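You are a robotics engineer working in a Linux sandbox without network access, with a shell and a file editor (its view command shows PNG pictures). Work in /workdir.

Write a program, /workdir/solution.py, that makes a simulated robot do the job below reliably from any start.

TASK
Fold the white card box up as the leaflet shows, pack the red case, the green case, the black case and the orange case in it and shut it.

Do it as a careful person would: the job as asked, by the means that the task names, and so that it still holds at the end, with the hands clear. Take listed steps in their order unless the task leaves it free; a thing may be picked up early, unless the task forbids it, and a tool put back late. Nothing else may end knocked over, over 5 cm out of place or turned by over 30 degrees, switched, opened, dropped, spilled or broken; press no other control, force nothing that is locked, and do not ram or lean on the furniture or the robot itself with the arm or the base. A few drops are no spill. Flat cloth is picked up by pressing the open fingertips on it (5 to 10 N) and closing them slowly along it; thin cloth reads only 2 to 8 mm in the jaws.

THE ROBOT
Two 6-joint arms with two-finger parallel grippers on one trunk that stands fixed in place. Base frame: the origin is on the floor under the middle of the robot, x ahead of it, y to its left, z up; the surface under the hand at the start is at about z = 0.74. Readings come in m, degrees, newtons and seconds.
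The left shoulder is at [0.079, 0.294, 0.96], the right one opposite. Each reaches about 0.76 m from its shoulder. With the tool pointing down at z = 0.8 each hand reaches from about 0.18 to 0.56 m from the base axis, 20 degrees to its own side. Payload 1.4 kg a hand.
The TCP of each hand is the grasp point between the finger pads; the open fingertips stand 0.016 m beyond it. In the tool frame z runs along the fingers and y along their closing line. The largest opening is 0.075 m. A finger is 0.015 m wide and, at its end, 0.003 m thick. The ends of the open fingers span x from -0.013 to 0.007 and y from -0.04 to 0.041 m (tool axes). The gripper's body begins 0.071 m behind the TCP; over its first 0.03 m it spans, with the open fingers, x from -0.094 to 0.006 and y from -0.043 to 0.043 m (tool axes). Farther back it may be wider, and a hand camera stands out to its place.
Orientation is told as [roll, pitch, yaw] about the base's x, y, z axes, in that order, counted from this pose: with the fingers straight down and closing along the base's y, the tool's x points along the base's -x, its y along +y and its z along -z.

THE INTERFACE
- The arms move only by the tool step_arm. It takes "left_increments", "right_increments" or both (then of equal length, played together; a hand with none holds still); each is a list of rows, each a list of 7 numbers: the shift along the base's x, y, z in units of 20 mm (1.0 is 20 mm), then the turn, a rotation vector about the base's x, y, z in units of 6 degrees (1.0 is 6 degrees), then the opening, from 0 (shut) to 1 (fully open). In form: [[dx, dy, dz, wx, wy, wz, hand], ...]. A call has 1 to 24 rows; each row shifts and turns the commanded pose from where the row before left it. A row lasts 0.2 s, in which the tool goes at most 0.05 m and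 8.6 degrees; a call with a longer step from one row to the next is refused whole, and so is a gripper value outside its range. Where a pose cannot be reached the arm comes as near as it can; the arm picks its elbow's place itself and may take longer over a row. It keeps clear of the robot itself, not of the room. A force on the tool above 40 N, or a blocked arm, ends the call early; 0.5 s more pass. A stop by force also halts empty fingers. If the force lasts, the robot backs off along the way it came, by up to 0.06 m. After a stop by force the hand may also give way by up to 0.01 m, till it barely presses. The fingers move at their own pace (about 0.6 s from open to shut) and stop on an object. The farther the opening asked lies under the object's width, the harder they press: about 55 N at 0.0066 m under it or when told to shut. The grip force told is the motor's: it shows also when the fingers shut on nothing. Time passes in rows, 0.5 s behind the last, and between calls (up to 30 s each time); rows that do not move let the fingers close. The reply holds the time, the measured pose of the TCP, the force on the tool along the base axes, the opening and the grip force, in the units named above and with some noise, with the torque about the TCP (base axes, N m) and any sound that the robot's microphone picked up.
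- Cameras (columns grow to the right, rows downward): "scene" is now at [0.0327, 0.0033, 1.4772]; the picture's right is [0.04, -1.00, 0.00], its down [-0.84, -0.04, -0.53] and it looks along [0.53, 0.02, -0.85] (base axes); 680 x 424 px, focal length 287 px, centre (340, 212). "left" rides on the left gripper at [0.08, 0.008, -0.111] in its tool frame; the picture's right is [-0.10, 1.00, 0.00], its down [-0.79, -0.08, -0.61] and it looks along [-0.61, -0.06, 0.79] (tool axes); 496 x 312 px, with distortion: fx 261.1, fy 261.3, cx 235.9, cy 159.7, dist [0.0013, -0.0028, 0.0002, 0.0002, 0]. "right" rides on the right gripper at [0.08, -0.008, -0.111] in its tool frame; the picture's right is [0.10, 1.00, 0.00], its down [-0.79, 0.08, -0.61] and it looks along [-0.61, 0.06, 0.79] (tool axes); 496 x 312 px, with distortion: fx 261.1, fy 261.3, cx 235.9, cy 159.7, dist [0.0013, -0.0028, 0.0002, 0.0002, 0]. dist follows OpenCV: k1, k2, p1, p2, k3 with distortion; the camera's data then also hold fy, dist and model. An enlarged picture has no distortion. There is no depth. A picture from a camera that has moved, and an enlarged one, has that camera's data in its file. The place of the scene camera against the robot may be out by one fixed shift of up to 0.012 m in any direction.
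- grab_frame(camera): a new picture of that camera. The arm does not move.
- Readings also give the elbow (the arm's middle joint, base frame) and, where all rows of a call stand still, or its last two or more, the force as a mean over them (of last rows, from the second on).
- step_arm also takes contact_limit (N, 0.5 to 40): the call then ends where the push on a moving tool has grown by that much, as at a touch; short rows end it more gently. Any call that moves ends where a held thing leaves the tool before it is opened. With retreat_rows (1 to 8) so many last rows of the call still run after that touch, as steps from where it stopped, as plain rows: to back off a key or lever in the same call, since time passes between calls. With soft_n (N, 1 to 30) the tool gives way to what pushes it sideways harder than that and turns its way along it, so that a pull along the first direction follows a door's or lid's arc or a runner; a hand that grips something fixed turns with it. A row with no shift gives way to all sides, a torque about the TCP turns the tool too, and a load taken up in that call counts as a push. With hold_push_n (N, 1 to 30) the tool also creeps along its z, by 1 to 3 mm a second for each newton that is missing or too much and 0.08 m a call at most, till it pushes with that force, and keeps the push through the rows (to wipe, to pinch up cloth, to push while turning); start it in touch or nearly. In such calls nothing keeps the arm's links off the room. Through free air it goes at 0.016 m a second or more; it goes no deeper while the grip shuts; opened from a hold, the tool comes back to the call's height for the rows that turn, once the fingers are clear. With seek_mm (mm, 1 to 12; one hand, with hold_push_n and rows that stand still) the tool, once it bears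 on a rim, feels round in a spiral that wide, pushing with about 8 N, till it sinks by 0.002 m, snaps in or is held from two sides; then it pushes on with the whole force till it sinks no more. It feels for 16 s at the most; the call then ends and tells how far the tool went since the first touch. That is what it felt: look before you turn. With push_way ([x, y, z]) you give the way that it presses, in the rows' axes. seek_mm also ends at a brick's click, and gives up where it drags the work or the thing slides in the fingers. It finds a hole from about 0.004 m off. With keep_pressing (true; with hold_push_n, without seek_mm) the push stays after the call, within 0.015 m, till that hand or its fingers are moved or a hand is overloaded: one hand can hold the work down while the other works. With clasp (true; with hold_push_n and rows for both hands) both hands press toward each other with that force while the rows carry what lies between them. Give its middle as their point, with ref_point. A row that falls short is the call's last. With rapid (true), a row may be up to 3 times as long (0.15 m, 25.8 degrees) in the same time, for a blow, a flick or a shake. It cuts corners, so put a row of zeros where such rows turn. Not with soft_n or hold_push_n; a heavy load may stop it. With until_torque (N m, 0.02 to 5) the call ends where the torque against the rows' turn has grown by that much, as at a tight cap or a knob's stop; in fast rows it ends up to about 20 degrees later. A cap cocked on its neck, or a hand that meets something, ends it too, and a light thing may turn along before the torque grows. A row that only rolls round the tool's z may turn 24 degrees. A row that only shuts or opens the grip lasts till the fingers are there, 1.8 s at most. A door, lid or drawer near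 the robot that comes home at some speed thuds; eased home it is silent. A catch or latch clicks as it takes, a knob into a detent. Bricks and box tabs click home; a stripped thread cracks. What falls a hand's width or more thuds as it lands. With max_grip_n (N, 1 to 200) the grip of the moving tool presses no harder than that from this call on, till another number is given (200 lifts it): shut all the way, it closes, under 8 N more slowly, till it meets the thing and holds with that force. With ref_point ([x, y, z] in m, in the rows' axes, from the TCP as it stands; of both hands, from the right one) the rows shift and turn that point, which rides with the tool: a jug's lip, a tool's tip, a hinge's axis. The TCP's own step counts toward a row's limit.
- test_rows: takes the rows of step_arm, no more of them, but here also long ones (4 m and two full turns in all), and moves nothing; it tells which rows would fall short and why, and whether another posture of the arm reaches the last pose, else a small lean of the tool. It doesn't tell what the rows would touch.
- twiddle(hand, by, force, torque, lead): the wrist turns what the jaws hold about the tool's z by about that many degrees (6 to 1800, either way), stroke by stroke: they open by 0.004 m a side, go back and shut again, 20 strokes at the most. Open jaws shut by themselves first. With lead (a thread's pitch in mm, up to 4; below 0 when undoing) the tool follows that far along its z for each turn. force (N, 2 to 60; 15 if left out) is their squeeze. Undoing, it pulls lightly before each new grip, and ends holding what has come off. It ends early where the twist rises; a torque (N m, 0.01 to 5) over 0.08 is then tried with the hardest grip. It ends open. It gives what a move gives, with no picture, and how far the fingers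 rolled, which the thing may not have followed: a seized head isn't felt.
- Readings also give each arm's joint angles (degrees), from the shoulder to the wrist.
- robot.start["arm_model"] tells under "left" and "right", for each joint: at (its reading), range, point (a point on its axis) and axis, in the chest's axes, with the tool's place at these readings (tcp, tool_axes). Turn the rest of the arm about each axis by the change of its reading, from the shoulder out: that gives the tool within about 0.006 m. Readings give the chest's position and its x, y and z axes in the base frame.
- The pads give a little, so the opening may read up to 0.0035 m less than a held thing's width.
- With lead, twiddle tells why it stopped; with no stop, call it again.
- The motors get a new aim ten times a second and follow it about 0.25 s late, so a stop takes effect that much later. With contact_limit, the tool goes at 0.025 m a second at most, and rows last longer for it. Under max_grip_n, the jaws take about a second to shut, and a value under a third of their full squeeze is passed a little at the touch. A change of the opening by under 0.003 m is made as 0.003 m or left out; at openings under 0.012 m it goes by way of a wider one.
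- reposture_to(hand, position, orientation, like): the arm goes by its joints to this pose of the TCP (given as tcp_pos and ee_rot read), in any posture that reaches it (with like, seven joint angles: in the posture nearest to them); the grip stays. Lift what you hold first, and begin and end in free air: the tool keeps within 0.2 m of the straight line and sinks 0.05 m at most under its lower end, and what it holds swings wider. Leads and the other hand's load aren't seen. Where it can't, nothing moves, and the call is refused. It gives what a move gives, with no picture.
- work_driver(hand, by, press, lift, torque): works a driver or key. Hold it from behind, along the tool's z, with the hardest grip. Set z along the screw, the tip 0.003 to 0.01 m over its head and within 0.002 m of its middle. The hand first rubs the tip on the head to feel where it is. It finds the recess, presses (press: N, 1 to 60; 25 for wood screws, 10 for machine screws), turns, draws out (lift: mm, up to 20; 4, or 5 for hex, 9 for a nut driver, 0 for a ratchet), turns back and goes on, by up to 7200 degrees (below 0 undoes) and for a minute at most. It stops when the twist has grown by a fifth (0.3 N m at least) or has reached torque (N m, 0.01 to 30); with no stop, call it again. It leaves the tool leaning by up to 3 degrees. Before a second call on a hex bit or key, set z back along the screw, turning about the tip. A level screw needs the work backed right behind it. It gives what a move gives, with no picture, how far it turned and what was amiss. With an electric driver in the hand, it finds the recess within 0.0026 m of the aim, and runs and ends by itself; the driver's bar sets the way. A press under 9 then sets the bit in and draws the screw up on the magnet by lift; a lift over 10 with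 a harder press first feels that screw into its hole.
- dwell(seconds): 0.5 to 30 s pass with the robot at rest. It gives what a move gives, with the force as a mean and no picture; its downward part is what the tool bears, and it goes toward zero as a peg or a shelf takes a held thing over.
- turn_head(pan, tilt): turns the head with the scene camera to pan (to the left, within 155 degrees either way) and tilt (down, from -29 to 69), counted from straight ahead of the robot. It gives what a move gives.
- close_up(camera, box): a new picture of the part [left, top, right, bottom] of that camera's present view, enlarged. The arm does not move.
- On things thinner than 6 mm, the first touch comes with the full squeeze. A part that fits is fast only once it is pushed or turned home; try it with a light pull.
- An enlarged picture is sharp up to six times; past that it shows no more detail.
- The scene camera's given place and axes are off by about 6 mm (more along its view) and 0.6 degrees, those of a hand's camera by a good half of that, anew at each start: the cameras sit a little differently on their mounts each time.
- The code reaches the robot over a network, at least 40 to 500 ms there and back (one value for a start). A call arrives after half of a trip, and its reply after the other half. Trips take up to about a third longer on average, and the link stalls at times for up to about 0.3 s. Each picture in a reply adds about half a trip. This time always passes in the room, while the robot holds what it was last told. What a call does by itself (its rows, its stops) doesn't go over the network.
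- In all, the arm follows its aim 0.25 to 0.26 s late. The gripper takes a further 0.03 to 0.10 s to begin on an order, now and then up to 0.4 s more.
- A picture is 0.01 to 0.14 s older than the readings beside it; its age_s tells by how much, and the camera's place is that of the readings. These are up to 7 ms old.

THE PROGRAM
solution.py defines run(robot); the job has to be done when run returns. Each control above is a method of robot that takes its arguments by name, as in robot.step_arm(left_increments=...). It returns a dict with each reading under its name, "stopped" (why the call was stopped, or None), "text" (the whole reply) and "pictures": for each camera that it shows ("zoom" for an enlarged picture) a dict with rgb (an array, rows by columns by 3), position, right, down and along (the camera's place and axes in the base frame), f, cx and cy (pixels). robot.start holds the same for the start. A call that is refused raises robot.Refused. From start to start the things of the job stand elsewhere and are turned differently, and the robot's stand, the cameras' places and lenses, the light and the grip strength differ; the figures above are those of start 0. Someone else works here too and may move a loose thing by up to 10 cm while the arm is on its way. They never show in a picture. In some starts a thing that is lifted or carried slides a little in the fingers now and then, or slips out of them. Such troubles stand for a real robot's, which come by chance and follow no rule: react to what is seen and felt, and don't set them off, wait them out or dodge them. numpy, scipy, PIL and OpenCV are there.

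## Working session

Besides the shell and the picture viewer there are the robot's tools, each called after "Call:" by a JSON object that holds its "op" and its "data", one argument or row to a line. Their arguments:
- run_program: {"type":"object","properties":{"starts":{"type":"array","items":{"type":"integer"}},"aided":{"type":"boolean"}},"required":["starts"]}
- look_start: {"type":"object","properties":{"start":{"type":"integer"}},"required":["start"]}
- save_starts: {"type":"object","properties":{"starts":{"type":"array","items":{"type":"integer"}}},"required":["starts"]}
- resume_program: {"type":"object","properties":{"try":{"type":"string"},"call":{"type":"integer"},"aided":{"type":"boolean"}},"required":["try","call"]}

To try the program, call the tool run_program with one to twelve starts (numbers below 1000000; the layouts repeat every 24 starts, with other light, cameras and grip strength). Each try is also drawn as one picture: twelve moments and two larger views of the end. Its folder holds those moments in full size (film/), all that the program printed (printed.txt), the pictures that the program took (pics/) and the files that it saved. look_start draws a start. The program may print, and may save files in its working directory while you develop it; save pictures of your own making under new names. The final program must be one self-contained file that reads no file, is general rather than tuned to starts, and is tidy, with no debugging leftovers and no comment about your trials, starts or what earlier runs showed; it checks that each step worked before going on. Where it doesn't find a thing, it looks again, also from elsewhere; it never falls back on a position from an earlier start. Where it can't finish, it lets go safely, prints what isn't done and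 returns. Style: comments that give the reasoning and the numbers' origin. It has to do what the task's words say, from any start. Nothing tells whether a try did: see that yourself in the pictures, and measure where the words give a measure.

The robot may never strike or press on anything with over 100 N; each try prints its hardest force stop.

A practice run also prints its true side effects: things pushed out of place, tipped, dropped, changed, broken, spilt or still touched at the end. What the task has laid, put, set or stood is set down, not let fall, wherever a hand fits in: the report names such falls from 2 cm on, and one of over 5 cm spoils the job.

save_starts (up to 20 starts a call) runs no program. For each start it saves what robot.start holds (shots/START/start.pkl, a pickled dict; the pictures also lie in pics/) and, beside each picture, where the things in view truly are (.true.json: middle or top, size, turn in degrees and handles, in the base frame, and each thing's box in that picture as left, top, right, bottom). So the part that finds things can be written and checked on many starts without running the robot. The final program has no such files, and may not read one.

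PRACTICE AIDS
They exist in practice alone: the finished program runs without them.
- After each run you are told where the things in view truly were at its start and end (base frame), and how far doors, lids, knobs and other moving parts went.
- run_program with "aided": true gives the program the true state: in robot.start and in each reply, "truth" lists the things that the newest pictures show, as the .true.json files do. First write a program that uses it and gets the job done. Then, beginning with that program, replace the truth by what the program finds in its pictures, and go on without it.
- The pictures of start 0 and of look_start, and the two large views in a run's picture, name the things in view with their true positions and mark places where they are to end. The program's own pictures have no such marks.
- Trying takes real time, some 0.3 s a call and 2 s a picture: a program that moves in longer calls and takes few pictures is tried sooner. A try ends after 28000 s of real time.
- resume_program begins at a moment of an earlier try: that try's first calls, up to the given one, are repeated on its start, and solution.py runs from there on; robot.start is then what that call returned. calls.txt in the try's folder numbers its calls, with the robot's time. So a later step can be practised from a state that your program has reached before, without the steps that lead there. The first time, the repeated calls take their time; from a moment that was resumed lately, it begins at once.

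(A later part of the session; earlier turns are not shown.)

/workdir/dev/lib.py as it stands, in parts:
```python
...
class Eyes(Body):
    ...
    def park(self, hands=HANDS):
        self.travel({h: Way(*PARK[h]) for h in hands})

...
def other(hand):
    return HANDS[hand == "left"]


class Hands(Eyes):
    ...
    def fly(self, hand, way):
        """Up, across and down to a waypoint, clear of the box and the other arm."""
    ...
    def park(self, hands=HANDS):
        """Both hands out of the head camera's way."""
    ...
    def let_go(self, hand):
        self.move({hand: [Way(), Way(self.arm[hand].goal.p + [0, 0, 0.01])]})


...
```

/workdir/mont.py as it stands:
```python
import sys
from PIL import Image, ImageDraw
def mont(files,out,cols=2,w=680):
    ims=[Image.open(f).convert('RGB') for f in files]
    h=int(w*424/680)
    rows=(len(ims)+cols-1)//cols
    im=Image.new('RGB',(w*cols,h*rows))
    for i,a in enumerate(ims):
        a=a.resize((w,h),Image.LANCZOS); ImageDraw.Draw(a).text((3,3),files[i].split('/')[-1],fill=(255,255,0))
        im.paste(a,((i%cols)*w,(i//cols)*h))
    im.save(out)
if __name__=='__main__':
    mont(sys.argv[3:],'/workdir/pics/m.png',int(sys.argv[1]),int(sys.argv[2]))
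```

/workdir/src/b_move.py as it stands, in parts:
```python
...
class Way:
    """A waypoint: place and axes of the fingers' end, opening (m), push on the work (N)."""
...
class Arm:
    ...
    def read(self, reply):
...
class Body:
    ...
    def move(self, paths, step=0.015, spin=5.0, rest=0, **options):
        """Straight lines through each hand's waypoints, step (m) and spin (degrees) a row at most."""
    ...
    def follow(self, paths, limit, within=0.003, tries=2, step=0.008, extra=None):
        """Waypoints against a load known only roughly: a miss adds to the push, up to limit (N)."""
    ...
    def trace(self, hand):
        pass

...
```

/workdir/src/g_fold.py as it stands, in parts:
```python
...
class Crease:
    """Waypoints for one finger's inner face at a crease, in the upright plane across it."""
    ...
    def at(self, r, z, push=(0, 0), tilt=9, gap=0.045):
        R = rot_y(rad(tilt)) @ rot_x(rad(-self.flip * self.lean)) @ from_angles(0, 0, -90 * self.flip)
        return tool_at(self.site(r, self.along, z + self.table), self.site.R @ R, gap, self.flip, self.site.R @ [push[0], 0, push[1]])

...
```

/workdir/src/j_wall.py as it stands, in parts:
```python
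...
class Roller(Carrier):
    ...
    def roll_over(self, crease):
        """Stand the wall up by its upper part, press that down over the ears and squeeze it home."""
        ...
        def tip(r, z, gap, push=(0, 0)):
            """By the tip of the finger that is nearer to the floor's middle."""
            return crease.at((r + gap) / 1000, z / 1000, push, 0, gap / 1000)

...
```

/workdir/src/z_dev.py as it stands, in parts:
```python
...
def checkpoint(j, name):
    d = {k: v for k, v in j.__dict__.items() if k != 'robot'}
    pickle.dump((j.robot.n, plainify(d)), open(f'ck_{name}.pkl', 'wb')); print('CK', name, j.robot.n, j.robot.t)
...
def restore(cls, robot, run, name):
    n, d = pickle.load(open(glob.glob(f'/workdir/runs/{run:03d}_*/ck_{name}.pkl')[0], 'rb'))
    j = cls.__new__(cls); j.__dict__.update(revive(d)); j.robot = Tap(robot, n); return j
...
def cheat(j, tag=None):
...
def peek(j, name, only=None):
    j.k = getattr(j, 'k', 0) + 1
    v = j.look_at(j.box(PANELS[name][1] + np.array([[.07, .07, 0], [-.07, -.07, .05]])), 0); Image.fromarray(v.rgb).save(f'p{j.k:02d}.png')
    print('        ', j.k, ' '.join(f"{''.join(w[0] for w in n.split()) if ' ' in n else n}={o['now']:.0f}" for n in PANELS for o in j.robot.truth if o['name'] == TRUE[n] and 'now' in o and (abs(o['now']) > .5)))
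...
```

```bash
cd /workdir; cat src/h_ears.py src/i_carry.py src/j_wall.py src/z_dev.py; cat mk.sh; cat src/x1.py
```

```text
# ---------------------------------------------------------------- the ears

class Gate:
    """The two fingers astride a side wall: the inner one sweeps the ear in, the outer one backs the wall."""

    # mm beyond the ear's crease and inward from the wall, opening, outward lean, push along and across
    SWEEP = [(40, -26, 20, 17, 0, 0), (40, 0, 20, 17, 0, 0.8), (33, 18, 24, 17, -0.6, 0.7), (20, 27, 55, 10, -1.2, 0),
             (2, 27, 60, 4, -1.4, -0.5), (-11, 26, 60, 3, -1.4, -0.6), (-12, 25, 28, 3, -1.4, 0), (-28, 25, 28, 3, -2.3, 0)]
    BACK = [(-12, 25, 28, 3, 0, 0), (-4, 28, 55, 3, 0, 0), (16, 28, 55, 3, 0, 0)]

    def __init__(self, name, hand, flip, pitch):
        self.name, self.hand, self.flip, self.pitch = name, hand, flip, pitch
        self.end, self.side = np.sign(PANELS[name][1][:2])

    def axes(self, beyond):
        """The tool's axes, and how far the finger's leading edge stands before its middle at the ear's top."""
        pitch = self.pitch * np.interp(beyond, [15, 40], [1, 0.4 if self.pitch > 15 else 1])
        R = rot_y(rad(self.end * pitch)) @ from_angles(0, 0, 90 - 90 * self.flip)
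        rim = np.array([[6, 0, 0], [6, 0, -17], [-6, 0, 0], [-23, 0, -17]]) @ R.T
        return R, (-self.end * rim[:, 0]).max()

    def ways(self, box, table):
        """Waypoints by the inner finger's leading edge, its tip 22 mm above the table."""
        out = []
        for beyond, inward, gap, lean, along, across in table:
            R, lead = self.axes(beyond)
            R = rot_x(rad(-self.side * lean)) @ R
            point = np.array([self.end * (58.5 + beyond + lead), self.side * (86.5 - inward), 22])
            middle = (point + gap / 2 * self.side * R[:, 1] * np.sign(R[1, 1])) / 1000
            out.append(Way(box(middle), box.R @ R, gap / 1000, box.R @ [self.end * along, -self.side * across, 0]))
        return out


class Ears(Folder):
    def plan_ear(self, name):
        points = self.obstacles(family(PANELS[name][0]))
        side = np.sign(PANELS[name][1][1])
        best = (-1, None, None)
        for hand in HANDS:
            options = []
            for flip in (1, -1):
                for pitch in (-20, -10, 0, 10, 20, 30):
                    gate = Gate(name, hand, flip, pitch)
                    ways = gate.ways(self.box, [Gate.SWEEP[i] for i in (0, 2, 3, 4, 7)])
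                    margin = min(min(room(hand, w, points) for w in ways), 0.006)
                    options.append((margin - 5e-4 * gate.axes(0)[1] - 5e-5 * abs(pitch), margin, gate, ways))
            score, margin, gate, ways = max(options, key=lambda option: option[0])
            if margin > 0:
                margin, hold = self.plan_hold(other(hand), [(0, -0.04 * side), (0, -0.02 * side)], ways)
                if margin > 0:
                    best = max(best, (score + margin, gate, hold), key=lambda option: option[0])
        return best

    def sweep_ear(self, gate):
        hand, ways = gate.hand, gate.ways(self.box, Gate.SWEEP)
        self.fly(hand, ways[0])
        for part in (ways[1:3], ways[3:5], ways[5:7], ways[7:]):
            self.move({hand: part}, step=0.006)
            self.trace(hand)
            self.peek(gate.name)
        self.move({hand: gate.ways(self.box, Gate.BACK)}, step=0.004)


# ---------------------------------------------------------------- moving the box and the cases

def between(a, b, t):
    return Frame(a.x + t * (b.x - a.x), a.y + t * (b.y - a.y), a.yaw + t * wrap(b.yaw - a.yaw))


def riding(frame, grip, lift=0.0, gap=None):
    """The waypoint of a grip that is given in a frame."""
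    return Way(frame(grip.p) + [0, 0, lift], frame.R @ grip.R, grip.gap if gap is None else gap)


class Carrier(Ears):
    def wall_grips(self):
        """Grips from above on the standing walls, 22 mm deep, in the box frame."""
        for name in ("left side", "right side"):
            angle, s = self.angles.get(name, 0), np.sign(PANELS[name][1][1])
            if angle > 55:
                for lean in (90 - angle, 0):
                    for yaw in (0, 180):
                        for pitch in (0, 15, -15):
                            point = np.array([0, s * (0.0865 + 0.02 * np.sin(rad(lean))), 0.021])
                            yield name, Way(point, rot_x(rad(-s * lean)) @ from_angles(0, pitch, yaw), 0.035), 1e-4 * abs(pitch) + 0.002 * (lean == 0)

    def plan_carry(self, target):
        best = (-1, None, None)
        for name, grip, cost in self.wall_grips():
            points = self.obstacles([name])
            for hand in HANDS:
                margins = [room(hand, riding(self.box, grip), points)]
                margins += [room(hand, riding(between(self.box, target, t), grip)) for t in (0.33, 0.67, 1)]
                best = max(best, (min(*margins, 0.012) - cost, hand, grip), key=lambda option: option[0])
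        return best

    def carry(self, hand, grip, target):
        """Slide the box to a new place by one of its walls."""
        self.fly(hand, riding(self.box, grip))
        self.move({hand: Way(gap=0.0)}, rest=4, max_grip_n=20)
        self.trace(hand)
        count = int(max(np.hypot(target.x - self.box.x, target.y - self.box.y) / 0.03, abs(wrap(target.yaw - self.box.yaw)) / 0.15)) + 1
        path = [riding(between(self.box, target, t), grip, 0.004, 0.0) for t in np.linspace(0, 1, count + 1)]
        self.move({hand: path + [riding(target, grip, 0, 0.0)]}, step=0.01, spin=3.0)
        self.trace(hand)
        self.move({hand: Way(gap=grip.gap)}, rest=2)
        self.box = target

    def move_case(self, hand, grip, start, end):
        self.fly(hand, riding(start, grip, 0.025, 0.062))
        self.move({hand: riding(start, grip, 0, 0.062)}, step=0.008)
        self.move({hand: Way(gap=0.0)}, rest=4, max_grip_n=15)
        self.trace(hand)
        self.fly(hand, riding(end, grip, 0.015, 0.0))
        self.trace(hand)
        self.move({hand: [riding(end, grip, 0, 0.0), Way(push=(0, 0, -1.5))]}, step=0.005)
        self.move({hand: Way(gap=0.050)}, rest=2)
        self.move({hand: riding(end, grip, 0.03, 0.050)})

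    def plan_case(self, hand, start, ends, points=()):
        best = (-1, None, None)
        for quarter in range(4):
            for pitch in (0, -15, -30, 15):
                grip = Way((0, 0, 0.006), from_angles(0, pitch, 90 * quarter), 0.062)
                first = room(hand, riding(start, grip))
                for end in ends:
                    score = min(first, room(hand, riding(end, grip, 0, 0.05), points), 0.01) - 1e-4 * abs(pitch)
                    best = max(best, (score, grip, end), key=lambda option: option[0])
        return best


# ---------------------------------------------------------------- the front wall

class Roller(Carrier):
    def kink(self, crease):
        """Pinch the standing wall's upper part and bend it in against the wall."""
        hand = crease.hand

        def pinch(wall, tilt, gap, push=(0, 0)):
            r, z = 0.046 * np.cos(rad(wall)), 0.046 * np.sin(rad(wall)) + CARD / 2
            return crease.at(r + max(gap, CARD) / 2, z, push, tilt, max(gap, CARD)).after(Way(gap=0)), gap

        def held(wall, tilt, gap=0.0, push=(0, 0)):
            way = crease.at(0.046 * np.cos(rad(wall)) + gap / 2, 0.046 * np.sin(rad(wall)) + CARD / 2, push, tilt, gap)
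            return way

        self.move({hand: [held(78, 9, 0.02, (-1, 0)), held(78, 9, 0.02, (-1, 0)), held(78, 9, 0.0)]}, step=0.006, max_grip_n=30, rest=3)
        self.trace(hand); self.peek('front wall')
        self.move({hand: [held(55, -5), held(30, -12), held(8, -17, 0, (0, -2))]}, step=0.004, spin=3.0, rest=1)
        self.trace(hand); self.peek('front wall')
        self.move({hand: [held(20, -10), held(33, 0)]}, step=0.004, spin=3.0)
        self.move({hand: held(33, 0, 0.03)}, rest=2)
        self.move({hand: Way(self.arm[hand].goal.p + [0, 0, 0.06])})
        self.peek('front wall')

    def roll_over(self, crease):
        """Stand the wall up by its upper part, press that down over the ears and squeeze it home."""
        hand = crease.hand

        def tip(r, z, gap, push=(0, 0)):
            """By the tip of the finger that is nearer to the floor's middle."""
            return crease.at((r + gap) / 1000, z / 1000, push, 0, gap / 1000)

        self.fly(hand, tip(55, 62, 44))
        for r, z, gap, push in [(38, 62, 44, (-0.5, 0)), (18, 67, 44, (-1.3, -0.3)), (-4, 66, 44, (-1.7, -1.3)), (-22, 58, 44, (-1.3, -2.8)),
                                (-31, 47, 44, (-0.5, -5)), (-31, 37, 42, (0, -6)), (-28, 27, 34, (0, -6)),
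                                (-24, 22, 26, (0, -5)), (-17, 19, 19, (0, -3)), (-11, 18, 13, (0, -2)), (-6, 18, 5, (0, -2))]:
            self.move({hand: tip(r, z, gap, push)}, step=0.004, max_grip_n=30, rest=2 if gap < 30 else 0)
            self.trace(hand); self.peek('front wall')
        self.move({hand: Way(gap=0.02)}, rest=2)
        self.trace(hand); self.peek('front wall')


import pickle, glob, sys
from PIL import Image
np.set_printoptions(precision=2, suppress=True, linewidth=200)
class Tap:
    def __init__(s, robot, n=0):
        s._r = robot; s.n = n; s.start = robot.start; s.Refused = robot.Refused; s.truth = robot.start.get('truth'); s.t = 0
    def __getattr__(s, name):
        f = getattr(s._r, name)
        def g(**k):
            s.n += 1
            r = f(**k)
            if r.get('pictures'): s.truth = r.get('truth')
            s.t = r.get('time', s.t)
            return r
        return g
def checkpoint(j, name):
    d = {k: v for k, v in j.__dict__.items() if k != 'robot'}
    pickle.dump((j.robot.n, plainify(d)), open(f'ck_{name}.pkl', 'wb')); print('CK', name, j.robot.n, j.robot.t)
def plainify(o):
    if type(o).__name__ in ('Arm', 'Way', 'Frame', 'View'): return {'__c': type(o).__name__, 'd': plainify(o.__dict__)}
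    if isinstance(o, dict): return {k: plainify(v) for k, v in o.items()}
    if isinstance(o, (list, tuple)): return type(o)(plainify(v) for v in o)
    return o
def revive(o):
    if isinstance(o, dict) and '__c' in o:
        c = globals()[o['__c']]; x = c.__new__(c); x.__dict__.update(revive(o['d'])); o['__c'] == 'Way' and x.__dict__.setdefault('twist', np.zeros(3)); return x
    if isinstance(o, dict): return {k: revive(v) for k, v in o.items()}
    if isinstance(o, (list, tuple)): return type(o)(revive(v) for v in o)
    return o
def restore(cls, robot, run, name):
    n, d = pickle.load(open(glob.glob(f'/workdir/runs/{run:03d}_*/ck_{name}.pkl')[0], 'rb'))
    j = cls.__new__(cls); j.__dict__.update(revive(d)); j.robot = Tap(robot, n); return j
def state(j):
    t = j.robot.truth or []
    sh = lambda n: ''.join(w[0] for w in n[15:].split()) + ('' if n[15:] != 'left side' else '')
    return ' '.join(f"{sh(o['name'])}={o['now']:.0f}" for o in t if 'now' in o and 'box' in o['name']) + ' ' + str([(o['centre'], o['yaw'] + 90, o['tilt']) for o in t if o['name'] == 'white card box'])
def snap(j, name, at=(0, 0, .02), r=.1, cam='scene'):
    v = j.look_at(j.box(np.array(at) + np.array([[r, r, 0], [-r, -r, 0], [r, -r, 0], [-r, r, 0]]) * [.6, 1, 1]), 0) if cam == 'scene' else j.look(cam)
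    Image.fromarray(v.rgb).save(name + '.png')
    pickle.dump(plainify(dict(view=v, box=j.box, truth=j.robot.truth, arm=j.arm)), open(name + '.pkl', 'wb'))
    print(name, j.robot.t, state(j)); return v
def tell(j, tag, hs=HANDS):
    print(tag, *[f"{h[0]}: {j.box.local(j.arm[h].pose()[0])*1000} miss{j.arm[h].miss()@j.box.R*1000} load{j.arm[h].load()@j.box.R} gap{j.arm[h].gap*1000:.1f}" for h in hs])
def W(j, p, rpy=None, gap=None, push=(0, 0, 0), off=(0, 0, 0)):
    R = j.box.R @ (from_angles(*rpy) if len(np.shape(rpy)) == 1 else rpy)
    return Way(j.box(np.array(p) / 1000) - R @ np.array(off) / 1000, R, None if gap is None else gap / 1000, j.box.R @ np.array(push, float))
def ang(j, name, at=(0, 0, .02), r=.05, save=None):
    v = j.look_at(j.box(np.array(at) + np.array([[r, r, 0], [-r, -r, 0]])), 0)
    if save: Image.fromarray(v.rgb).save(save + '.png')
    return ([o['now'] for o in j.robot.truth if o['name'] == 'white card box ' + name] or [None])[0]
def where(j):
    j.look('scene'); return [(o['centre'], round(o['yaw'] + 90, 1)) for o in j.robot.truth if o['name'] == 'white card box']

TRUE = {n: 'white card box ' + n.replace('wing', 'lid wing').replace('flap', 'lid flap') for n in PANELS}
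def true_box(t):
    b = [o for o in t if o['name'] == 'white card box'][0]
    yaw = rad(b['yaw'] + 90); P = []; Q = []
    for n in ('left side', 'right side', 'front wall', 'back wall'):
        for o in t:
            if o['name'] == TRUE[n]: P.append(PANELS[n][1][:2]); Q.append(o['pivot'][:2])
    P = np.array(P + [[0, 0]]); Q = np.array(Q + [b['centre'][:2]])
    f = least_squares(lambda x: np.r_[(P @ rot_z(x[2])[:2, :2].T + x[:2] - Q).ravel(), (x[2] - yaw) * .06], [*b['centre'][:2], yaw]).x
    return Frame(*f), b['tilt']
def cheat(j, tag=None):
    v = j.look_at(j.box(np.array([[-.15, .13, 0], [-.15, -.13, 0], [.25, .12, 0], [.25, -.12, 0]])), 0)
    t = j.robot.truth
    if not any(o['name'] == 'white card box' for o in t): j.look('scene'); t = j.robot.truth
    prior = (j.box, dict(j.angles))
    b, tilt = true_box(t); j.box = Frame(b.x + .0041, b.y + .0038, b.yaw + rad(.3))
    j.angles = dict(j.angles); j.angles.update({n: o['now'] for n in PANELS for o in t if o['name'] == TRUE[n] and 'now' in o})
    j.cases = dict(getattr(j, 'cases', {})); j.cases.update({o['name'][:-5]: Frame(o['centre'][0] + .004, o['centre'][1] + .004, rad(o['yaw'])) for o in t if o['name'].endswith(' case')})
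    if tag:
        Image.fromarray(v.rgb).save(tag + '.png')
        pickle.dump(plainify(dict(view=v, box=j.box, angles=j.angles, truth=t, arm=j.arm, prior=prior)), open(tag + '.pkl', 'wb'))
    print('>', tag, round(j.robot.t), j.box, tilt, ' '.join(f"{''.join(w[0] for w in n.split()) if ' ' in n else n}={a:.0f}" for n, a in j.angles.items() if abs(a) > .5))
def tracer(j, hand):
    a = j.arm[hand]; print('   ', hand[0], (j.box.local(a.pose()[0]) * 1000).round(), 'miss', (a.miss() @ j.box.R * 1000).round(), 'push', (a.goal.push @ j.box.R).round(1), 'load', (a.load() @ j.box.R).round(1), round(a.gap * 1000, 1), *[l for l in j.reply['text'].split('\n') if 'ound' in l or 'lick' in l])
def peek(j, name, only=None):
    j.k = getattr(j, 'k', 0) + 1
    v = j.look_at(j.box(PANELS[name][1] + np.array([[.07, .07, 0], [-.07, -.07, .05]])), 0); Image.fromarray(v.rgb).save(f'p{j.k:02d}.png')
    print('        ', j.k, ' '.join(f"{''.join(w[0] for w in n.split()) if ' ' in n else n}={o['now']:.0f}" for n in PANELS for o in j.robot.truth if o['name'] == TRUE[n] and 'now' in o and (abs(o['now']) > .5)))
Body.peek = peek; Body.trace = tracer
#!/bin/bash
cd /workdir/src; cat [a-w]_*.py z_dev.py $1.py > ../solution.py; python3 -m py_compile ../solution.py
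def run(robot):
    j = restore(Roller, robot, 35, 'pried'); j.k = 0
    name = 'front wall'
    score, c, hold = j.plan_fold(name, [(.02, 0), (.02, .02), (.03, 0)], 90)
    j.hold(other(c.hand), hold, 16)
    j.lift(c, 5.6, 78)
    j.kink(c); cheat(j, 'd'); c.put(j.box)
    checkpoint(j, 'kinked')
    j.roll_over(c)
    j.let_go(other(c.hand)); j.park()
    cheat(j, 'end')
    checkpoint(j, 'wall')
```

```bash
cd /workdir; ls; ls runs | tail -8; ls runs/036_start11; ls pics | head -50; tail -30 runs/036_start11/printed.txt
```

```text
__pycache__
dev
mk.sh
mont.py
pics
runs
shots
solution.py
src
start0
029_start11
030_start11
031_start11
032_start11
033_start11
034_start11
035_start11
036_start11
calls.txt
ck_kinked.pkl
ck_wall.pkl
d.pkl
d.png
end.pkl
end.png
film
film.png
p01.png
p02.png
p03.png
p04.png
p05.png
p06.png
p07.png
p08.png
p09.png
p10.png
p11.png
p12.png
p13.png
p14.png
p15.png
pics
printed.txt
solution.py
leaf.png
m.png
s11.png
starts.png
tops.png
tops2.png
         2 fw=8 wt=78 iw=22 ls=70 lfe=74 lbe=80 rs=68 rfe=77 rbe=79
         3 fw=25 wt=40 iw=13 ls=70 lfe=74 lbe=80 rs=68 rfe=77 rbe=79
> d 534 (0.3597, 0.0286, 90.2 deg) 0 ls=70 lfe=74 rs=68 rfe=77 rbe=79 fw=25 wt=40 iw=13 lbe=80 flap=6 lw=5
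CK kinked 263 533.6
    r [-120.    3.   60.] miss [ 1.  3. -1.] push [ 0.5 -0.   0. ] load [-0.4  0.4  0.4] 43.9
         4 fw=20 wt=40 iw=12 ls=70 lfe=74 lbe=80 rs=68 rfe=77 rbe=79
    r [-93.  -2.  64.] miss [ 8. -2. -2.] push [ 1.3 -0.  -0.3] load [ 0.   0.1 -0.3] 43.9
         5 fw=20 wt=40 iw=12 ls=70 lfe=74 lbe=80 rs=68 rfe=77 rbe=79
    r [-68.  -2.  62.] miss [11. -2. -3.] push [ 1.7 -0.  -1.3] load [-0.2  0.1  0.9] 43.9
         6 fw=20 wt=40 iw=12 ls=70 lfe=74 lbe=80 rs=68 rfe=77 rbe=79
    r [-54.  -0.  50.] miss [ 8. -0. -7.] push [ 1.3 -0.  -2.8] load [ 0.1  0.3 -0.1] 43.9
         7 fw=20 wt=40 iw=12 ls=70 lfe=74 lbe=80 rs=68 rfe=77 rbe=79
    r [-50.   1.  33.] miss [  2.   1. -14.] push [ 0.5 -0.  -5. ] load [ 0.6  0.3 -0.7] 43.9
         8 fw=20 wt=40 iw=12 ls=70 lfe=74 lbe=80 rs=68 rfe=77 rbe=79
    r [-54.   2.  20.] miss [ -3.   2. -16.] push [ 0.  0. -6.] load [0.4 0.4 0.3] 41.0
         9 fw=20 wt=40 iw=12 ls=70 lfe=74 lbe=80 rs=68 rfe=77 rbe=79
    r [-54.   2.  10.] miss [ -3.   2. -16.] push [ 0.  0. -6.] load [0.4 0.3 0.1] 33.8
         10 fw=20 wt=40 iw=12 ls=70 lfe=74 lbe=80 rs=68 rfe=77 rbe=79
    r [-53.   2.   8.] miss [ -3.   2. -13.] push [ 0.  0. -5.] load [0.3 0.3 0.4] 25.9
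         11 fw=20 wt=40 iw=12 ls=70 lfe=74 lbe=80 rs=68 rfe=77 rbe=79
    r [-56.   1.   6.] miss [ -2.   1. -12.] push [ 0.  0. -3.] load [ 0.1  0.2 -0.7] 19.4
         12 fw=20 wt=40 iw=12 ls=70 lfe=74 lbe=80 rs=68 rfe=77 rbe=79
    r [-58.   1.   8.] miss [-1.  1. -9.] push [ 0.  0. -2.] load [ 0.1  0.2 -0.2] 14.4
         13 fw=20 wt=40 iw=12 ls=70 lfe=74 lbe=80 rs=68 rfe=77 rbe=79
    r [-60.   1.   9.] miss [-2.  1. -8.] push [ 0.  0. -2.] load [ 0.1  0.1 -0.1] 4.7
         14 fw=20 wt=40 iw=12 ls=70 lfe=74 lbe=80 rs=68 rfe=77 rbe=79
    r [-60.   0.  13.] miss [-2.  0. -4.] push [0. 0. 0.] load [ 0.1  0.1 -0.7] 19.8
         15 fw=20 wt=40 iw=12 ls=70 lfe=74 lbe=80 rs=68 rfe=77 rbe=79
> end 569 (0.3601, 0.0288, 90.3 deg) 0 ls=70 lfe=74 rs=68 rfe=77 rbe=79 fw=25 wt=40 iw=13 lbe=80 flap=6 lw=5
CK wall 292 568.8
```

View /workdir/start0/pics/000_scene.png

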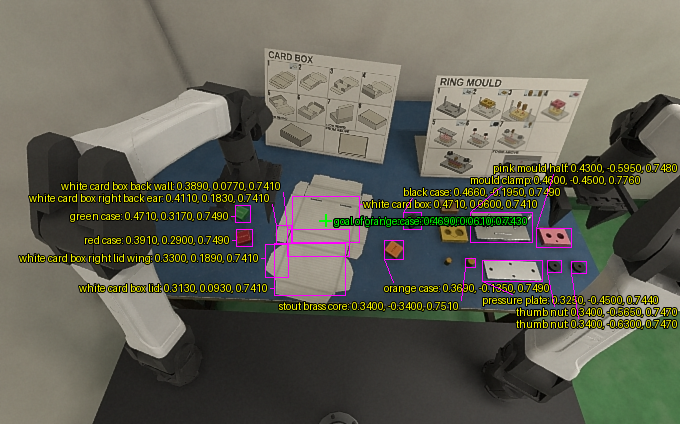

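View /workdir/pics/leaf.png

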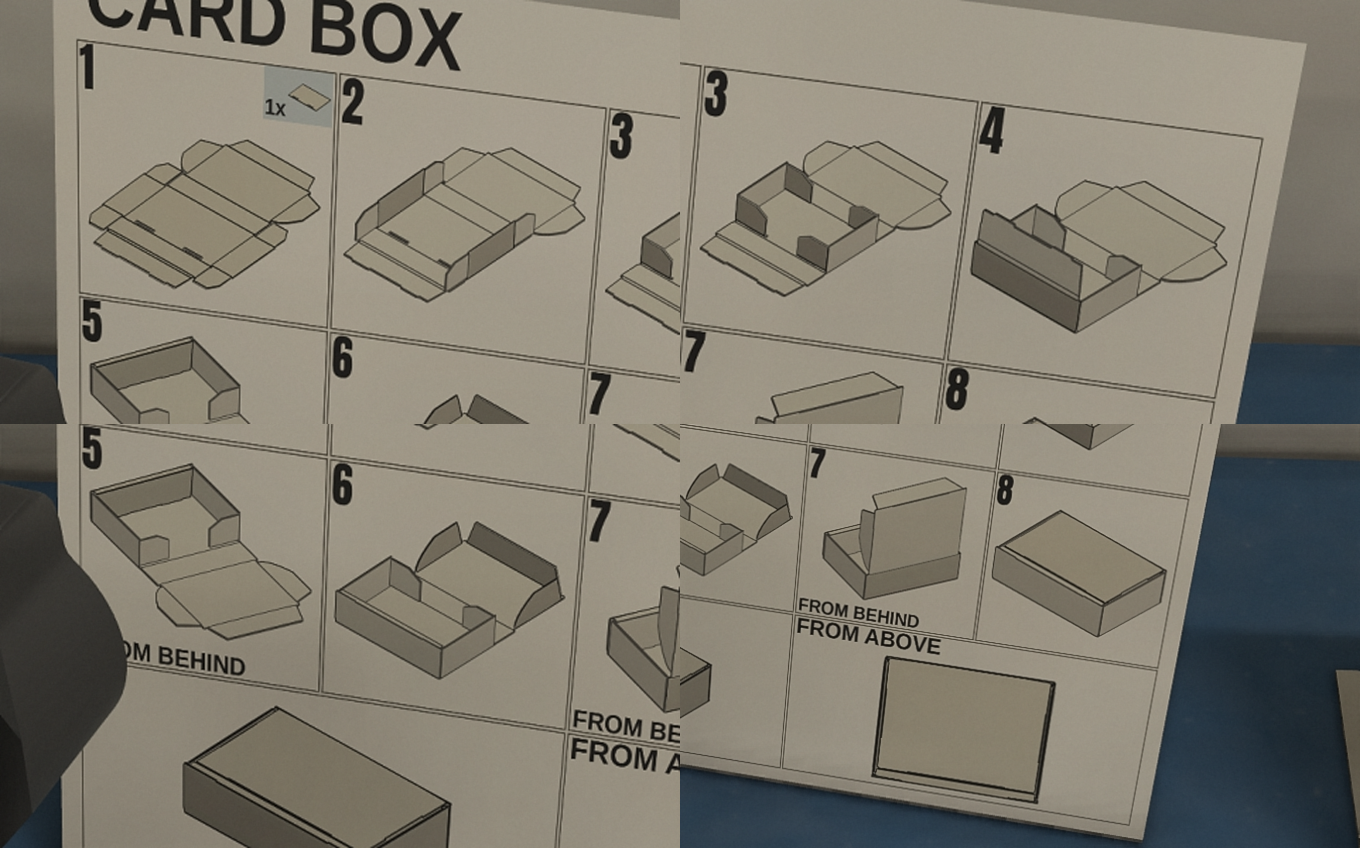

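View /workdir/runs/036_start11/end.png

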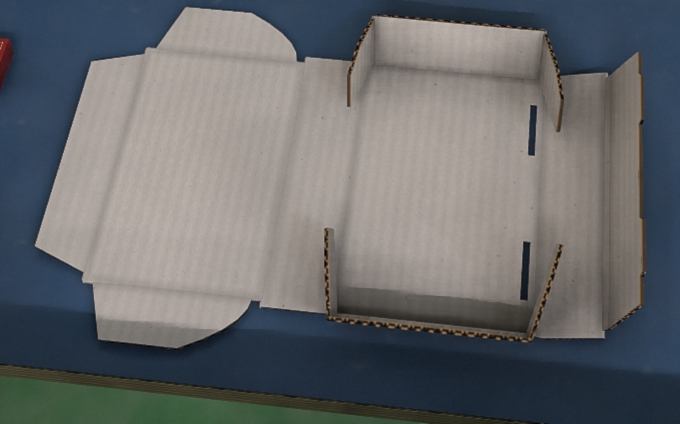

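```bash
cd /workdir; python3 - <<'E'
import re
s=open('src/j_wall.py').read()
a=s.index("        self.fly(hand, tip(55, 62, 44))"); b=s.index("        self.move({hand: Way(gap=0.02)}, rest=2)\n        self.trace(hand); self.peek('front wall')\n", a)
s=s[:a]+'''        self.fly(hand, tip(72, 46, 44))
        for r, z, gap, push in [(52, 50, 44, (-0.5, 0)), (32, 59, 44, (-1.5, 0)), (11, 63, 44, (-2.2, -1.2)), (-10, 60, 44, (-2.2, -3.3)),
                                (-24, 48, 44, (-1.5, -5.5)), (-28, 35, 40, (-0.5, -6)), (-26, 26, 32, (0, -5)),
                                (-23, 21, 26, (0, -4)), (-17, 19, 19, (0, -3)), (-11, 18, 13, (0, -2)), (-6, 18, 5, (0, -2))]:
            self.move({hand: tip(r, z, gap, push)}, step=0.004, max_grip_n=30, rest=2 if gap < 30 else 0)
            self.trace(hand); self.peek('front wall')
'''+s[b:]
open('src/j_wall.py','w').write(s)
E
cat > src/x1.py <<'E'
def run(robot):
    j = restore(Roller, robot, 36, 'kinked'); j.k = 0
    c = Crease(j.box,'front wall','right',-1,0)
    j.roll_over(c)
    j.let_go(other(c.hand)); j.park()
    cheat(j, 'end')
    checkpoint(j, 'wall')
E
./mk.sh x1
```

```text
(no output)
```

Call:
{"op": "resume_program", "data": {
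  "try": "036_start11",
  "call": 263,
  "aided": true
}}

```text
start 11: the program ran to its end; ended at 570 s after 29 calls; force stops 0; side effects: none; picture: runs/037_start11/film.png
truly, at the start (base frame, m): white card box middle [0.408, -0.022, 0.741], turned -95.0 degrees; red case middle [0.374, 0.252, 0.749], turned 41.0 degrees; white card box inside top [0.41, -0.022, 0.743], turned -95.0 degrees; green case middle [0.328, 0.166, 0.749], turned -9.0 degrees; black case middle [0.371, -0.205, 0.749], turned 134.0 degrees; orange case middle [0.516, -0.233, 0.749], turned -113.0 degrees; white card box left front ear middle [0.332, 0.093, 0.741], turned to -0.0 degrees (shut 90.0, open 0.0); white card box left side middle [0.417, 0.086, 0.741], turned to 0.0 degrees (shut 90.0, open 0.0); white card box wall top middle [0.3, -0.013, 0.741], turned to -0.0 degrees (shut 90.0, open 0.0); white card box right front ear middle [0.315, -0.123, 0.741], turned to -0.0 degrees (shut 90.0, open 0.0); white card box front wall middle [0.325, -0.015, 0.741], turned to -0.0 degrees (shut 90.0, open 0.0); white card box inner wall middle [0.276, -0.011, 0.741], turned to 0.0 degrees (shut 90.0, open 0.0); white card box right side middle [0.4, -0.13, 0.741], turned to 0.0 degrees (shut 90.0, open 0.0); white card box left back ear middle [0.499, 0.079, 0.741], turned to 0.0 degrees (shut 90.0, open 0.0); slim brass core middle [0.34, -0.33, 0.751], turned -90.0 degrees; white card box back wall middle [0.491, -0.028, 0.741], turned to -0.0 degrees (shut 90.0, open 0.0)
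truly, at the end (base frame, m): white card box middle [0.354, 0.033, 0.742], turned 0.0 degrees; red case middle [0.408, 0.354, 0.749], turned -1.0 degrees; white card box inside top [0.354, 0.034, 0.743], turned 0.0 degrees; green case middle [0.329, 0.357, 0.749], turned -1.0 degrees; black case middle [0.269, -0.268, 0.749], turned -1.0 degrees; orange case middle [0.516, -0.233, 0.749], turned -113.0 degrees; stout brass core middle [0.34, -0.39, 0.751], turned -90.0 degrees; slim brass core middle [0.34, -0.33, 0.751], turned -90.0 degrees; pressure plate middle [0.325, -0.5, 0.744], turned -90.0 degrees; white card box lid flap middle [0.355, 0.267, 0.743], turned to 6.3 degrees (shut 90.0, open 0.0); yellow mould half middle [0.43, -0.36, 0.748], turned -90.0 degrees; white card box left lid wing middle [0.257, 0.197, 0.743], turned to 4.9 degrees (shut 90.0, open 0.0); mould clamp middle [0.46, -0.5, 0.776], turned -90.0 degrees; white card box lid middle [0.355, 0.194, 0.742], turned to -0.0 degrees (shut 90.0, open 0.0); thumb nut middle [0.34, -0.615, 0.747], turned -90.0 degrees; brass sprue bush middle [0.52, -0.36, 0.762], turned -90.0 degrees
truly, parts that move: white card box left front ear turns from 90 (shut) to 0 (open) degrees: -0 at the start, -0 to 131.3 on the way, 130.8 at the end; white card box left side turns from 90 (shut) to 0 (open) degrees: 0 at the start, 0 to 81.2 on the way, 81.2 at the end; white card box wall top turns from 90 (shut) to 0 (open) degrees: -0 at the start, -0 to 77.7 on the way, 65.5 at the end; white card box right front ear turns from 90 (shut) to 0 (open) degrees: -0 at the start, -0 to 133.4 on the way, 131.5 at the end; white card box front wall turns from 90 (shut) to 0 (open) degrees: -0 at the start, -0 to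 95.4 on the way, 94.5 at the end; white card box inner wall turns from 90 (shut) to 0 (open) degrees: 0 at the start, 0 to 23.8 on the way, 12.7 at the end; white card box right side turns from 90 (shut) to 0 (open) degrees: 0 at the start, 0 to 81.1 on the way, 81.1 at the end; white card box left back ear turns from 90 (shut) to 0 (open) degrees: 0 at the start, 0 to 80.4 on the way, 80.3 at the end
    r [-135.   -0.   50.] miss [ 0. -0. -0.] push [ 0.5 -0.   0. ] load [-0.4  0.   0.7] 43.9
         1 fw=26 wt=45 iw=13 ls=70 lfe=74 lbe=80 rs=68 rfe=77 rbe=79
    r [-114.    0.   58.] miss [ 2.  0. -1.] push [ 1.5 -0.   0. ] load [-1.1  0.1  0.1] 43.9
         2 fw=39 wt=52 iw=15 ls=70 lfe=74 lbe=80 rs=68 rfe=77 rbe=79
    r [-92.   1.  62.] miss [ 3.  1. -1.] push [ 2.2 -0.  -1.2] load [-2.   0.3  2.9] 43.6
         3 fw=56 wt=60 iw=17 ls=70 lfe=75 lbe=80 rs=68 rfe=77 rbe=79
    r [-72.   1.  59.] miss [ 1.  1. -1.] push [ 2.2 -0.  -3.3] load [-2.   0.2  4.1] 43.6
         4 fw=73 wt=63 iw=18 ls=70 lfe=96 lbe=80 rs=68 rfe=98 rbe=79
    r [-52.   1.  50.] miss [8. 1. 2.] push [ 1.5 -0.  -5.5] load [-0.5  0.4  7. ] 43.6
         5 fw=95 wt=61 iw=18 ls=80 lfe=130 lbe=80 rs=79 rfe=132 rbe=79
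    r [-51.   2.  49.] miss [ 3.  2. 14.] push [ 0.5 -0.  -6. ] load [-0.7  0.3 13. ] 40.3
         6 fw=95 wt=61 iw=19 ls=80 lfe=130 lbe=80 rs=79 rfe=133 rbe=79
    r [-46.   3.  49.] miss [ 6.  3. 23.] push [ 0.  0. -5.] load [-0.5  0.4 15.5] 31.0
         7 fw=95 wt=62 iw=19 ls=80 lfe=131 lbe=80 rs=80 rfe=133 rbe=79
    r [-43.   3.  49.] miss [ 8.  3. 28.] push [ 0.  0. -4.] load [-0.5  0.4 16.1] 25.6
         8 fw=95 wt=62 iw=19 ls=81 lfe=131 lbe=80 rs=80 rfe=133 rbe=79
    r [-41.   1.  48.] miss [13.  1. 29.] push [ 0.  0. -3.] load [-0.   0.5 15.5] 19.4
         9 fw=95 wt=63 iw=19 ls=81 lfe=131 lbe=80 rs=80 rfe=133 rbe=79
    r [-42.   0.  49.] miss [15.  0. 31.] push [ 0.  0. -2.] load [ 0.1  0.5 14.8] 13.0
         10 fw=95 wt=65 iw=16 ls=81 lfe=131 lbe=80 rs=81 rfe=133 rbe=79
    r [-42.  -0.  49.] miss [16. -0. 31.] push [ 0.  0. -2.] load [ 0.3  0.5 14.3] 6.1
         11 fw=94 wt=66 iw=16 ls=81 lfe=130 lbe=80 rs=81 rfe=132 rbe=79
    r [-48.   0.  48.] miss [10.  0. 30.] push [0. 0. 0.] load [-0.1  0.2 12.6] 20.2
         12 fw=95 wt=66 iw=16 ls=81 lfe=131 lbe=80 rs=81 rfe=132 rbe=79
> end 570 (0.3581, 0.0368, 90.3 deg) 0 ls=70 lfe=74 rs=68 rfe=77 rbe=79 fw=25 wt=40 iw=13 lbe=80 flap=6 lw=5
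CK wall 292 570.1
```

```bash
cd /workdir; R=runs/037_start11; python3 mont.py 3 450 $R/p03.png $R/p04.png $R/p05.png $R/p07.png $R/p12.png $R/end.png
```

```text
(no output)
```

View /workdir/pics/m.png

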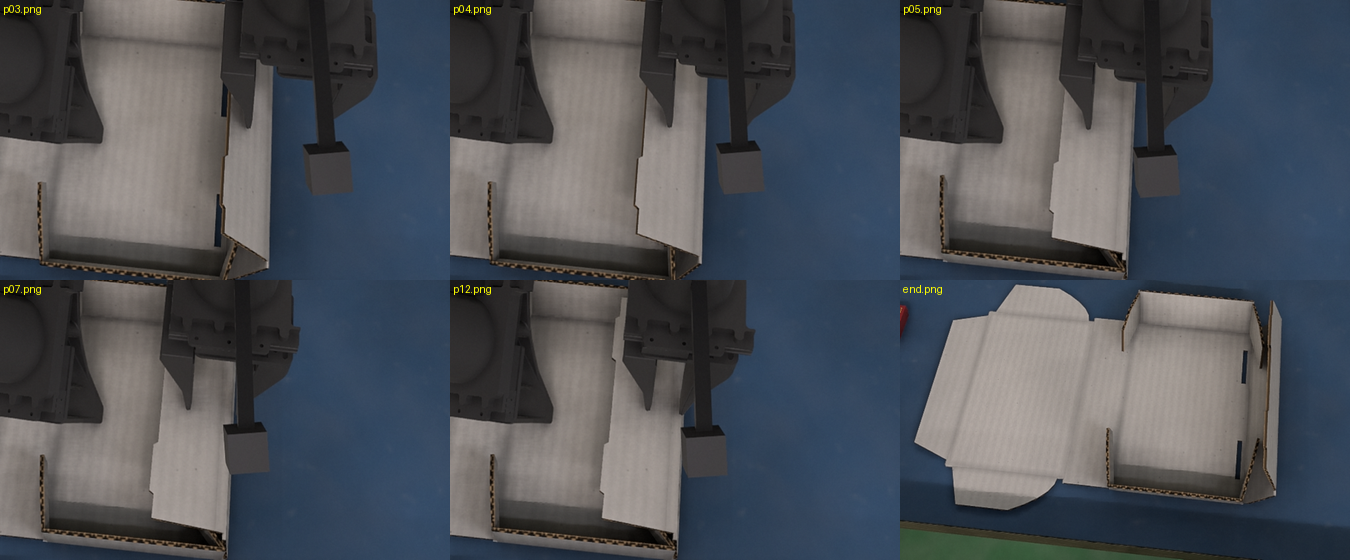

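```bash
cd /workdir; python3 - <<'E'
s=open('src/j_wall.py').read()
a=s.index("    def roll_over(self, crease):")
s=s[:a]+'''    def roll_over(self, crease):
        """The outer finger stands the wall up, then the inner one rolls its upper part down over the ears."""
        hand = crease.hand

        def tip(r, z, tilt, gap, *push):
            return crease.at(r / 1000, z / 1000, push or (0, 0), tilt, gap / 1000)

        self.fly(hand, tip(70, 11, 55, 75))
        self.move({hand: [tip(34, 11, 55, 75), tip(27, 26, 55, 65, -1.8, 1.8)]}, step=0.006)
        extra = None
        for row in [(16.5, 33, 55, 60, -3.6, 1.6), (7, 36, 55, 56, -5.5, 1), (1.5, 36, 52, 50, -6.5, 0), (1.5, 36, 50, 41, -6.5, 0), (1.5, 36, 40, 39, -5.3, -2),
                    (1.5, 36, 28, 37.5, -4, -4), (1.5, 36, 10, 34, -1.6, -6.3), (1.5, 30, 0, 29, -0.5, -5.7), (1.5, 24, 0, 21, 0, -3.6), (1.5, 21, 0, 14, 0, -2)]:
            extra = self.follow({hand: [tip(*row)]}, 12, step=0.004, extra=extra)
            self.peek('front wall')
        self.move({hand: tip(1.5, 20, 0, 4, 0, -1)}, rest=3, max_grip_n=30)
        self.trace(hand); self.peek('front wall')
        self.move({hand: Way(gap=0.02)}, rest=2)
        self.trace(hand); self.peek('front wall')
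'''
open('src/j_wall.py','w').write(s)
E
./mk.sh x1
```

```text
(no output)
```

Call:
{"op": "resume_program", "data": {
  "try": "036_start11",
  "call": 263,
  "aided": true
}}

```text
start 11: the program ran to its end; ended at 577 s after 38 calls; force stops 0; side effects: none; picture: runs/038_start11/film.png
truly, at the start (base frame, m): white card box middle [0.408, -0.022, 0.741], turned -95.0 degrees; red case middle [0.374, 0.252, 0.749], turned 41.0 degrees; white card box inside top [0.41, -0.022, 0.743], turned -95.0 degrees; green case middle [0.328, 0.166, 0.749], turned -9.0 degrees; black case middle [0.371, -0.205, 0.749], turned 134.0 degrees; orange case middle [0.516, -0.233, 0.749], turned -113.0 degrees; white card box left front ear middle [0.332, 0.093, 0.741], turned to -0.0 degrees (shut 90.0, open 0.0); white card box left side middle [0.417, 0.086, 0.741], turned to 0.0 degrees (shut 90.0, open 0.0); white card box wall top middle [0.3, -0.013, 0.741], turned to -0.0 degrees (shut 90.0, open 0.0); white card box right front ear middle [0.315, -0.123, 0.741], turned to -0.0 degrees (shut 90.0, open 0.0); white card box front wall middle [0.325, -0.015, 0.741], turned to -0.0 degrees (shut 90.0, open 0.0); white card box inner wall middle [0.276, -0.011, 0.741], turned to 0.0 degrees (shut 90.0, open 0.0); white card box right side middle [0.4, -0.13, 0.741], turned to 0.0 degrees (shut 90.0, open 0.0); white card box left back ear middle [0.499, 0.079, 0.741], turned to 0.0 degrees (shut 90.0, open 0.0); slim brass core middle [0.34, -0.33, 0.751], turned -90.0 degrees; white card box back wall middle [0.491, -0.028, 0.741], turned to -0.0 degrees (shut 90.0, open 0.0)
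truly, at the end (base frame, m): white card box middle [0.355, 0.029, 0.742], turned 0.0 degrees; red case middle [0.408, 0.354, 0.749], turned -1.0 degrees; white card box inside top [0.355, 0.03, 0.743], turned 0.0 degrees; green case middle [0.329, 0.357, 0.749], turned -1.0 degrees; black case middle [0.269, -0.268, 0.749], turned -1.0 degrees; orange case middle [0.516, -0.233, 0.749], turned -113.0 degrees; stout brass core middle [0.34, -0.39, 0.751], turned -90.0 degrees; slim brass core middle [0.34, -0.33, 0.751], turned -90.0 degrees; pressure plate middle [0.325, -0.5, 0.744], turned -90.0 degrees; white card box lid flap middle [0.356, 0.263, 0.743], turned to 6.3 degrees (shut 90.0, open 0.0); yellow mould half middle [0.43, -0.36, 0.748], turned -90.0 degrees; white card box left lid wing middle [0.258, 0.193, 0.743], turned to 4.9 degrees (shut 90.0, open 0.0); mould clamp middle [0.46, -0.5, 0.776], turned -90.0 degrees; thumb nut middle [0.34, -0.615, 0.747], turned -90.0 degrees; white card box lid middle [0.356, 0.19, 0.741], turned to 0.0 degrees (shut 90.0, open 0.0); brass sprue bush middle [0.52, -0.36, 0.762], turned -90.0 degrees
truly, parts that move: white card box left front ear turns from 90 (shut) to 0 (open) degrees: -0 at the start, -0 to 123.3 on the way, 117.2 at the end; white card box left side turns from 90 (shut) to 0 (open) degrees: 0 at the start, 0 to 82.7 on the way, 82.7 at the end; white card box wall top turns from 90 (shut) to 0 (open) degrees: -0 at the start, -0 to 67.5 on the way, 67.5 at the end; white card box right front ear turns from 90 (shut) to 0 (open) degrees: -0 at the start, -0 to 127.1 on the way, 122.2 at the end; white card box front wall turns from 90 (shut) to 0 (open) degrees: -0 at the start, -0 to 95.7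 on the way, 91.2 at the end; white card box inner wall turns from 90 (shut) to 0 (open) degrees: 0 at the start, 0 to 26.5 on the way, 12.7 at the end; white card box right side turns from 90 (shut) to 0 (open) degrees: 0 at the start, 0 to 81.8 on the way, 81.8 at the end; white card box left back ear turns from 90 (shut) to 0 (open) degrees: 0 at the start, 0 to 80.4 on the way, 80.3 at the end
be=79
    r [-43.  -3.  61.] miss [ 5. -3.  6.] push [ 5.3 -0.1  0.6] load [-4.3 -0.  -0. ] 50.4
    r [-43.  -3.  61.] miss [ 5. -3.  5.] push [4.3 0.1 0.2] load [-3.2 -0.2  0.3] 50.4
         3 fw=96 wt=33 iw=12 ls=71 lfe=108 lbe=80 rs=68 rfe=110 rbe=79
    r [-44.  -2.  60.] miss [ 5. -2.  8.] push [ 3.2  0.4 -0. ] load [-3.  -0.4  2. ] 41.4
    r [-44.  -2.  60.] miss [ 5. -2.  8.] push [ 2.5  0.5 -0.9] load [-2.  -0.4  2.3] 41.4
         4 fw=95 wt=33 iw=12 ls=70 lfe=108 lbe=80 rs=68 rfe=109 rbe=79
    r [-45.  -2.  56.] miss [ 3. -2.  7.] push [ 0.6  0.5 -3.7] load [-1.7 -0.2  5.7] 38.2
    r [-45.  -1.  56.] miss [ 3. -1.  7.] push [ 1.1  0.5 -5.3] load [-2.2 -0.1  7.1] 38.2
         5 fw=92 wt=38 iw=12 ls=70 lfe=106 lbe=80 rs=68 rfe=107 rbe=79
    r [-41.  -1.  52.] miss [ 6. -1.  7.] push [ 0.3  0.5 -8.8] load [-0.8 -0.2 11.5] 38.2
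    r [-41.  -1.  52.] miss [ 6. -1.  7.] push [  0.2   0.4 -10.2] load [-0.8 -0.1 13.1] 38.2
         6 fw=95 wt=46 iw=15 ls=74 lfe=113 lbe=80 rs=71 rfe=116 rbe=79
    r [-40.   0.  50.] miss [ 6.  0. 11.] push [ -2.2   0.3 -14. ] load [ 1.7 -0.2 20.8] 35.3
    r [-41.   0.  49.] miss [ 6.  0. 10.] push [ -1.6   0.1 -11.9] load [ 0.8  0.  19.3] 35.3
         7 fw=95 wt=50 iw=26 ls=78 lfe=119 lbe=80 rs=76 rfe=124 rbe=79
    r [-39.   1.  51.] miss [ 9.  1. 21.] push [ -2.3   0.  -11.3] load [ 2.4  0.4 21.1] 30.2
    r [-39.   1.  50.] miss [ 9.  1. 20.] push [ -1.8  -0.1 -11.9] load [ 1.8  0.5 21.9] 30.2
         8 fw=95 wt=54 iw=26 ls=80 lfe=121 lbe=80 rs=78 rfe=126 rbe=79
    r [-37.  -1.  49.] miss [15. -1. 25.] push [-1.9 -0.2 -9.8] load [ 2.   0.7 21.5] 22.0
    r [-37.  -0.  48.] miss [15. -0. 24.] push [ -1.9  -0.3 -11.9] load [ 1.9  0.9 22.8] 22.0
         9 fw=94 wt=60 iw=22 ls=81 lfe=122 lbe=80 rs=80 rfe=127 rbe=79
    r [-39.  -1.  48.] miss [17. -1. 27.] push [ -1.6  -0.3 -10.3] load [ 1.7  1.  21.5] 14.4
    r [-39.  -0.  48.] miss [17. -0. 27.] push [ -1.6  -0.4 -11.9] load [ 1.6  1.1 22.5] 14.0
         10 fw=94 wt=65 iw=17 ls=82 lfe=123 lbe=80 rs=81 rfe=127 rbe=79
    r [-43.  -2.  49.] miss [18. -2. 29.] push [ 0.  0. -1.] load [ 0.7  0.3 12.6] 4.0
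         11 fw=93 wt=67 iw=16 ls=82 lfe=121 lbe=80 rs=82 rfe=125 rbe=79
    r [-43.  -3.  49.] miss [18. -3. 29.] push [0. 0. 0.] load [ 0.9  0.2 11. ] 19.8
         12 fw=91 wt=67 iw=17 ls=83 lfe=117 lbe=80 rs=82 rfe=122 rbe=79
> end 577 (0.3591, 0.0328, 90.3 deg) 0 ls=70 lfe=74 rs=68 rfe=77 rbe=79 fw=25 wt=40 iw=13 lbe=80 flap=6 lw=5 rw=2
CK wall 301 576.9
```

```bash
cd /workdir; head -8 runs/038_start11/printed.txt; R=runs/038_start11; python3 mont.py 3 450 $R/p01.png $R/p04.png $R/p06.png
```

```text
    r [-61.   1.  56.] miss [-0.  1. -1.] push [ 3.6 -0.   1.6] load [-4.   0.2 -1.3] 59.8
         1 fw=64 wt=40 iw=13 ls=70 lfe=79 lbe=80 rs=68 rfe=78 rbe=79
    r [-50.   1.  60.] miss [3. 1. 1.] push [ 5.4 -0.1  1.2] load [-4.   0.2 -1.6] 56.9
         2 fw=84 wt=36 iw=12 ls=69 lfe=92 lbe=80 rs=67 rfe=94 rbe=79
    r [-43.  -3.  61.] miss [ 5. -3.  6.] push [ 5.3 -0.1  0.6] load [-4.3 -0.  -0. ] 50.4
    r [-43.  -3.  61.] miss [ 5. -3.  5.] push [4.3 0.1 0.2] load [-3.2 -0.2  0.3] 50.4
         3 fw=96 wt=33 iw=12 ls=71 lfe=108 lbe=80 rs=68 rfe=110 rbe=79
    r [-44.  -2.  60.] miss [ 5. -2.  8.] push [ 3.2  0.4 -0. ] load [-3.  -0.4  2. ] 41.4
```

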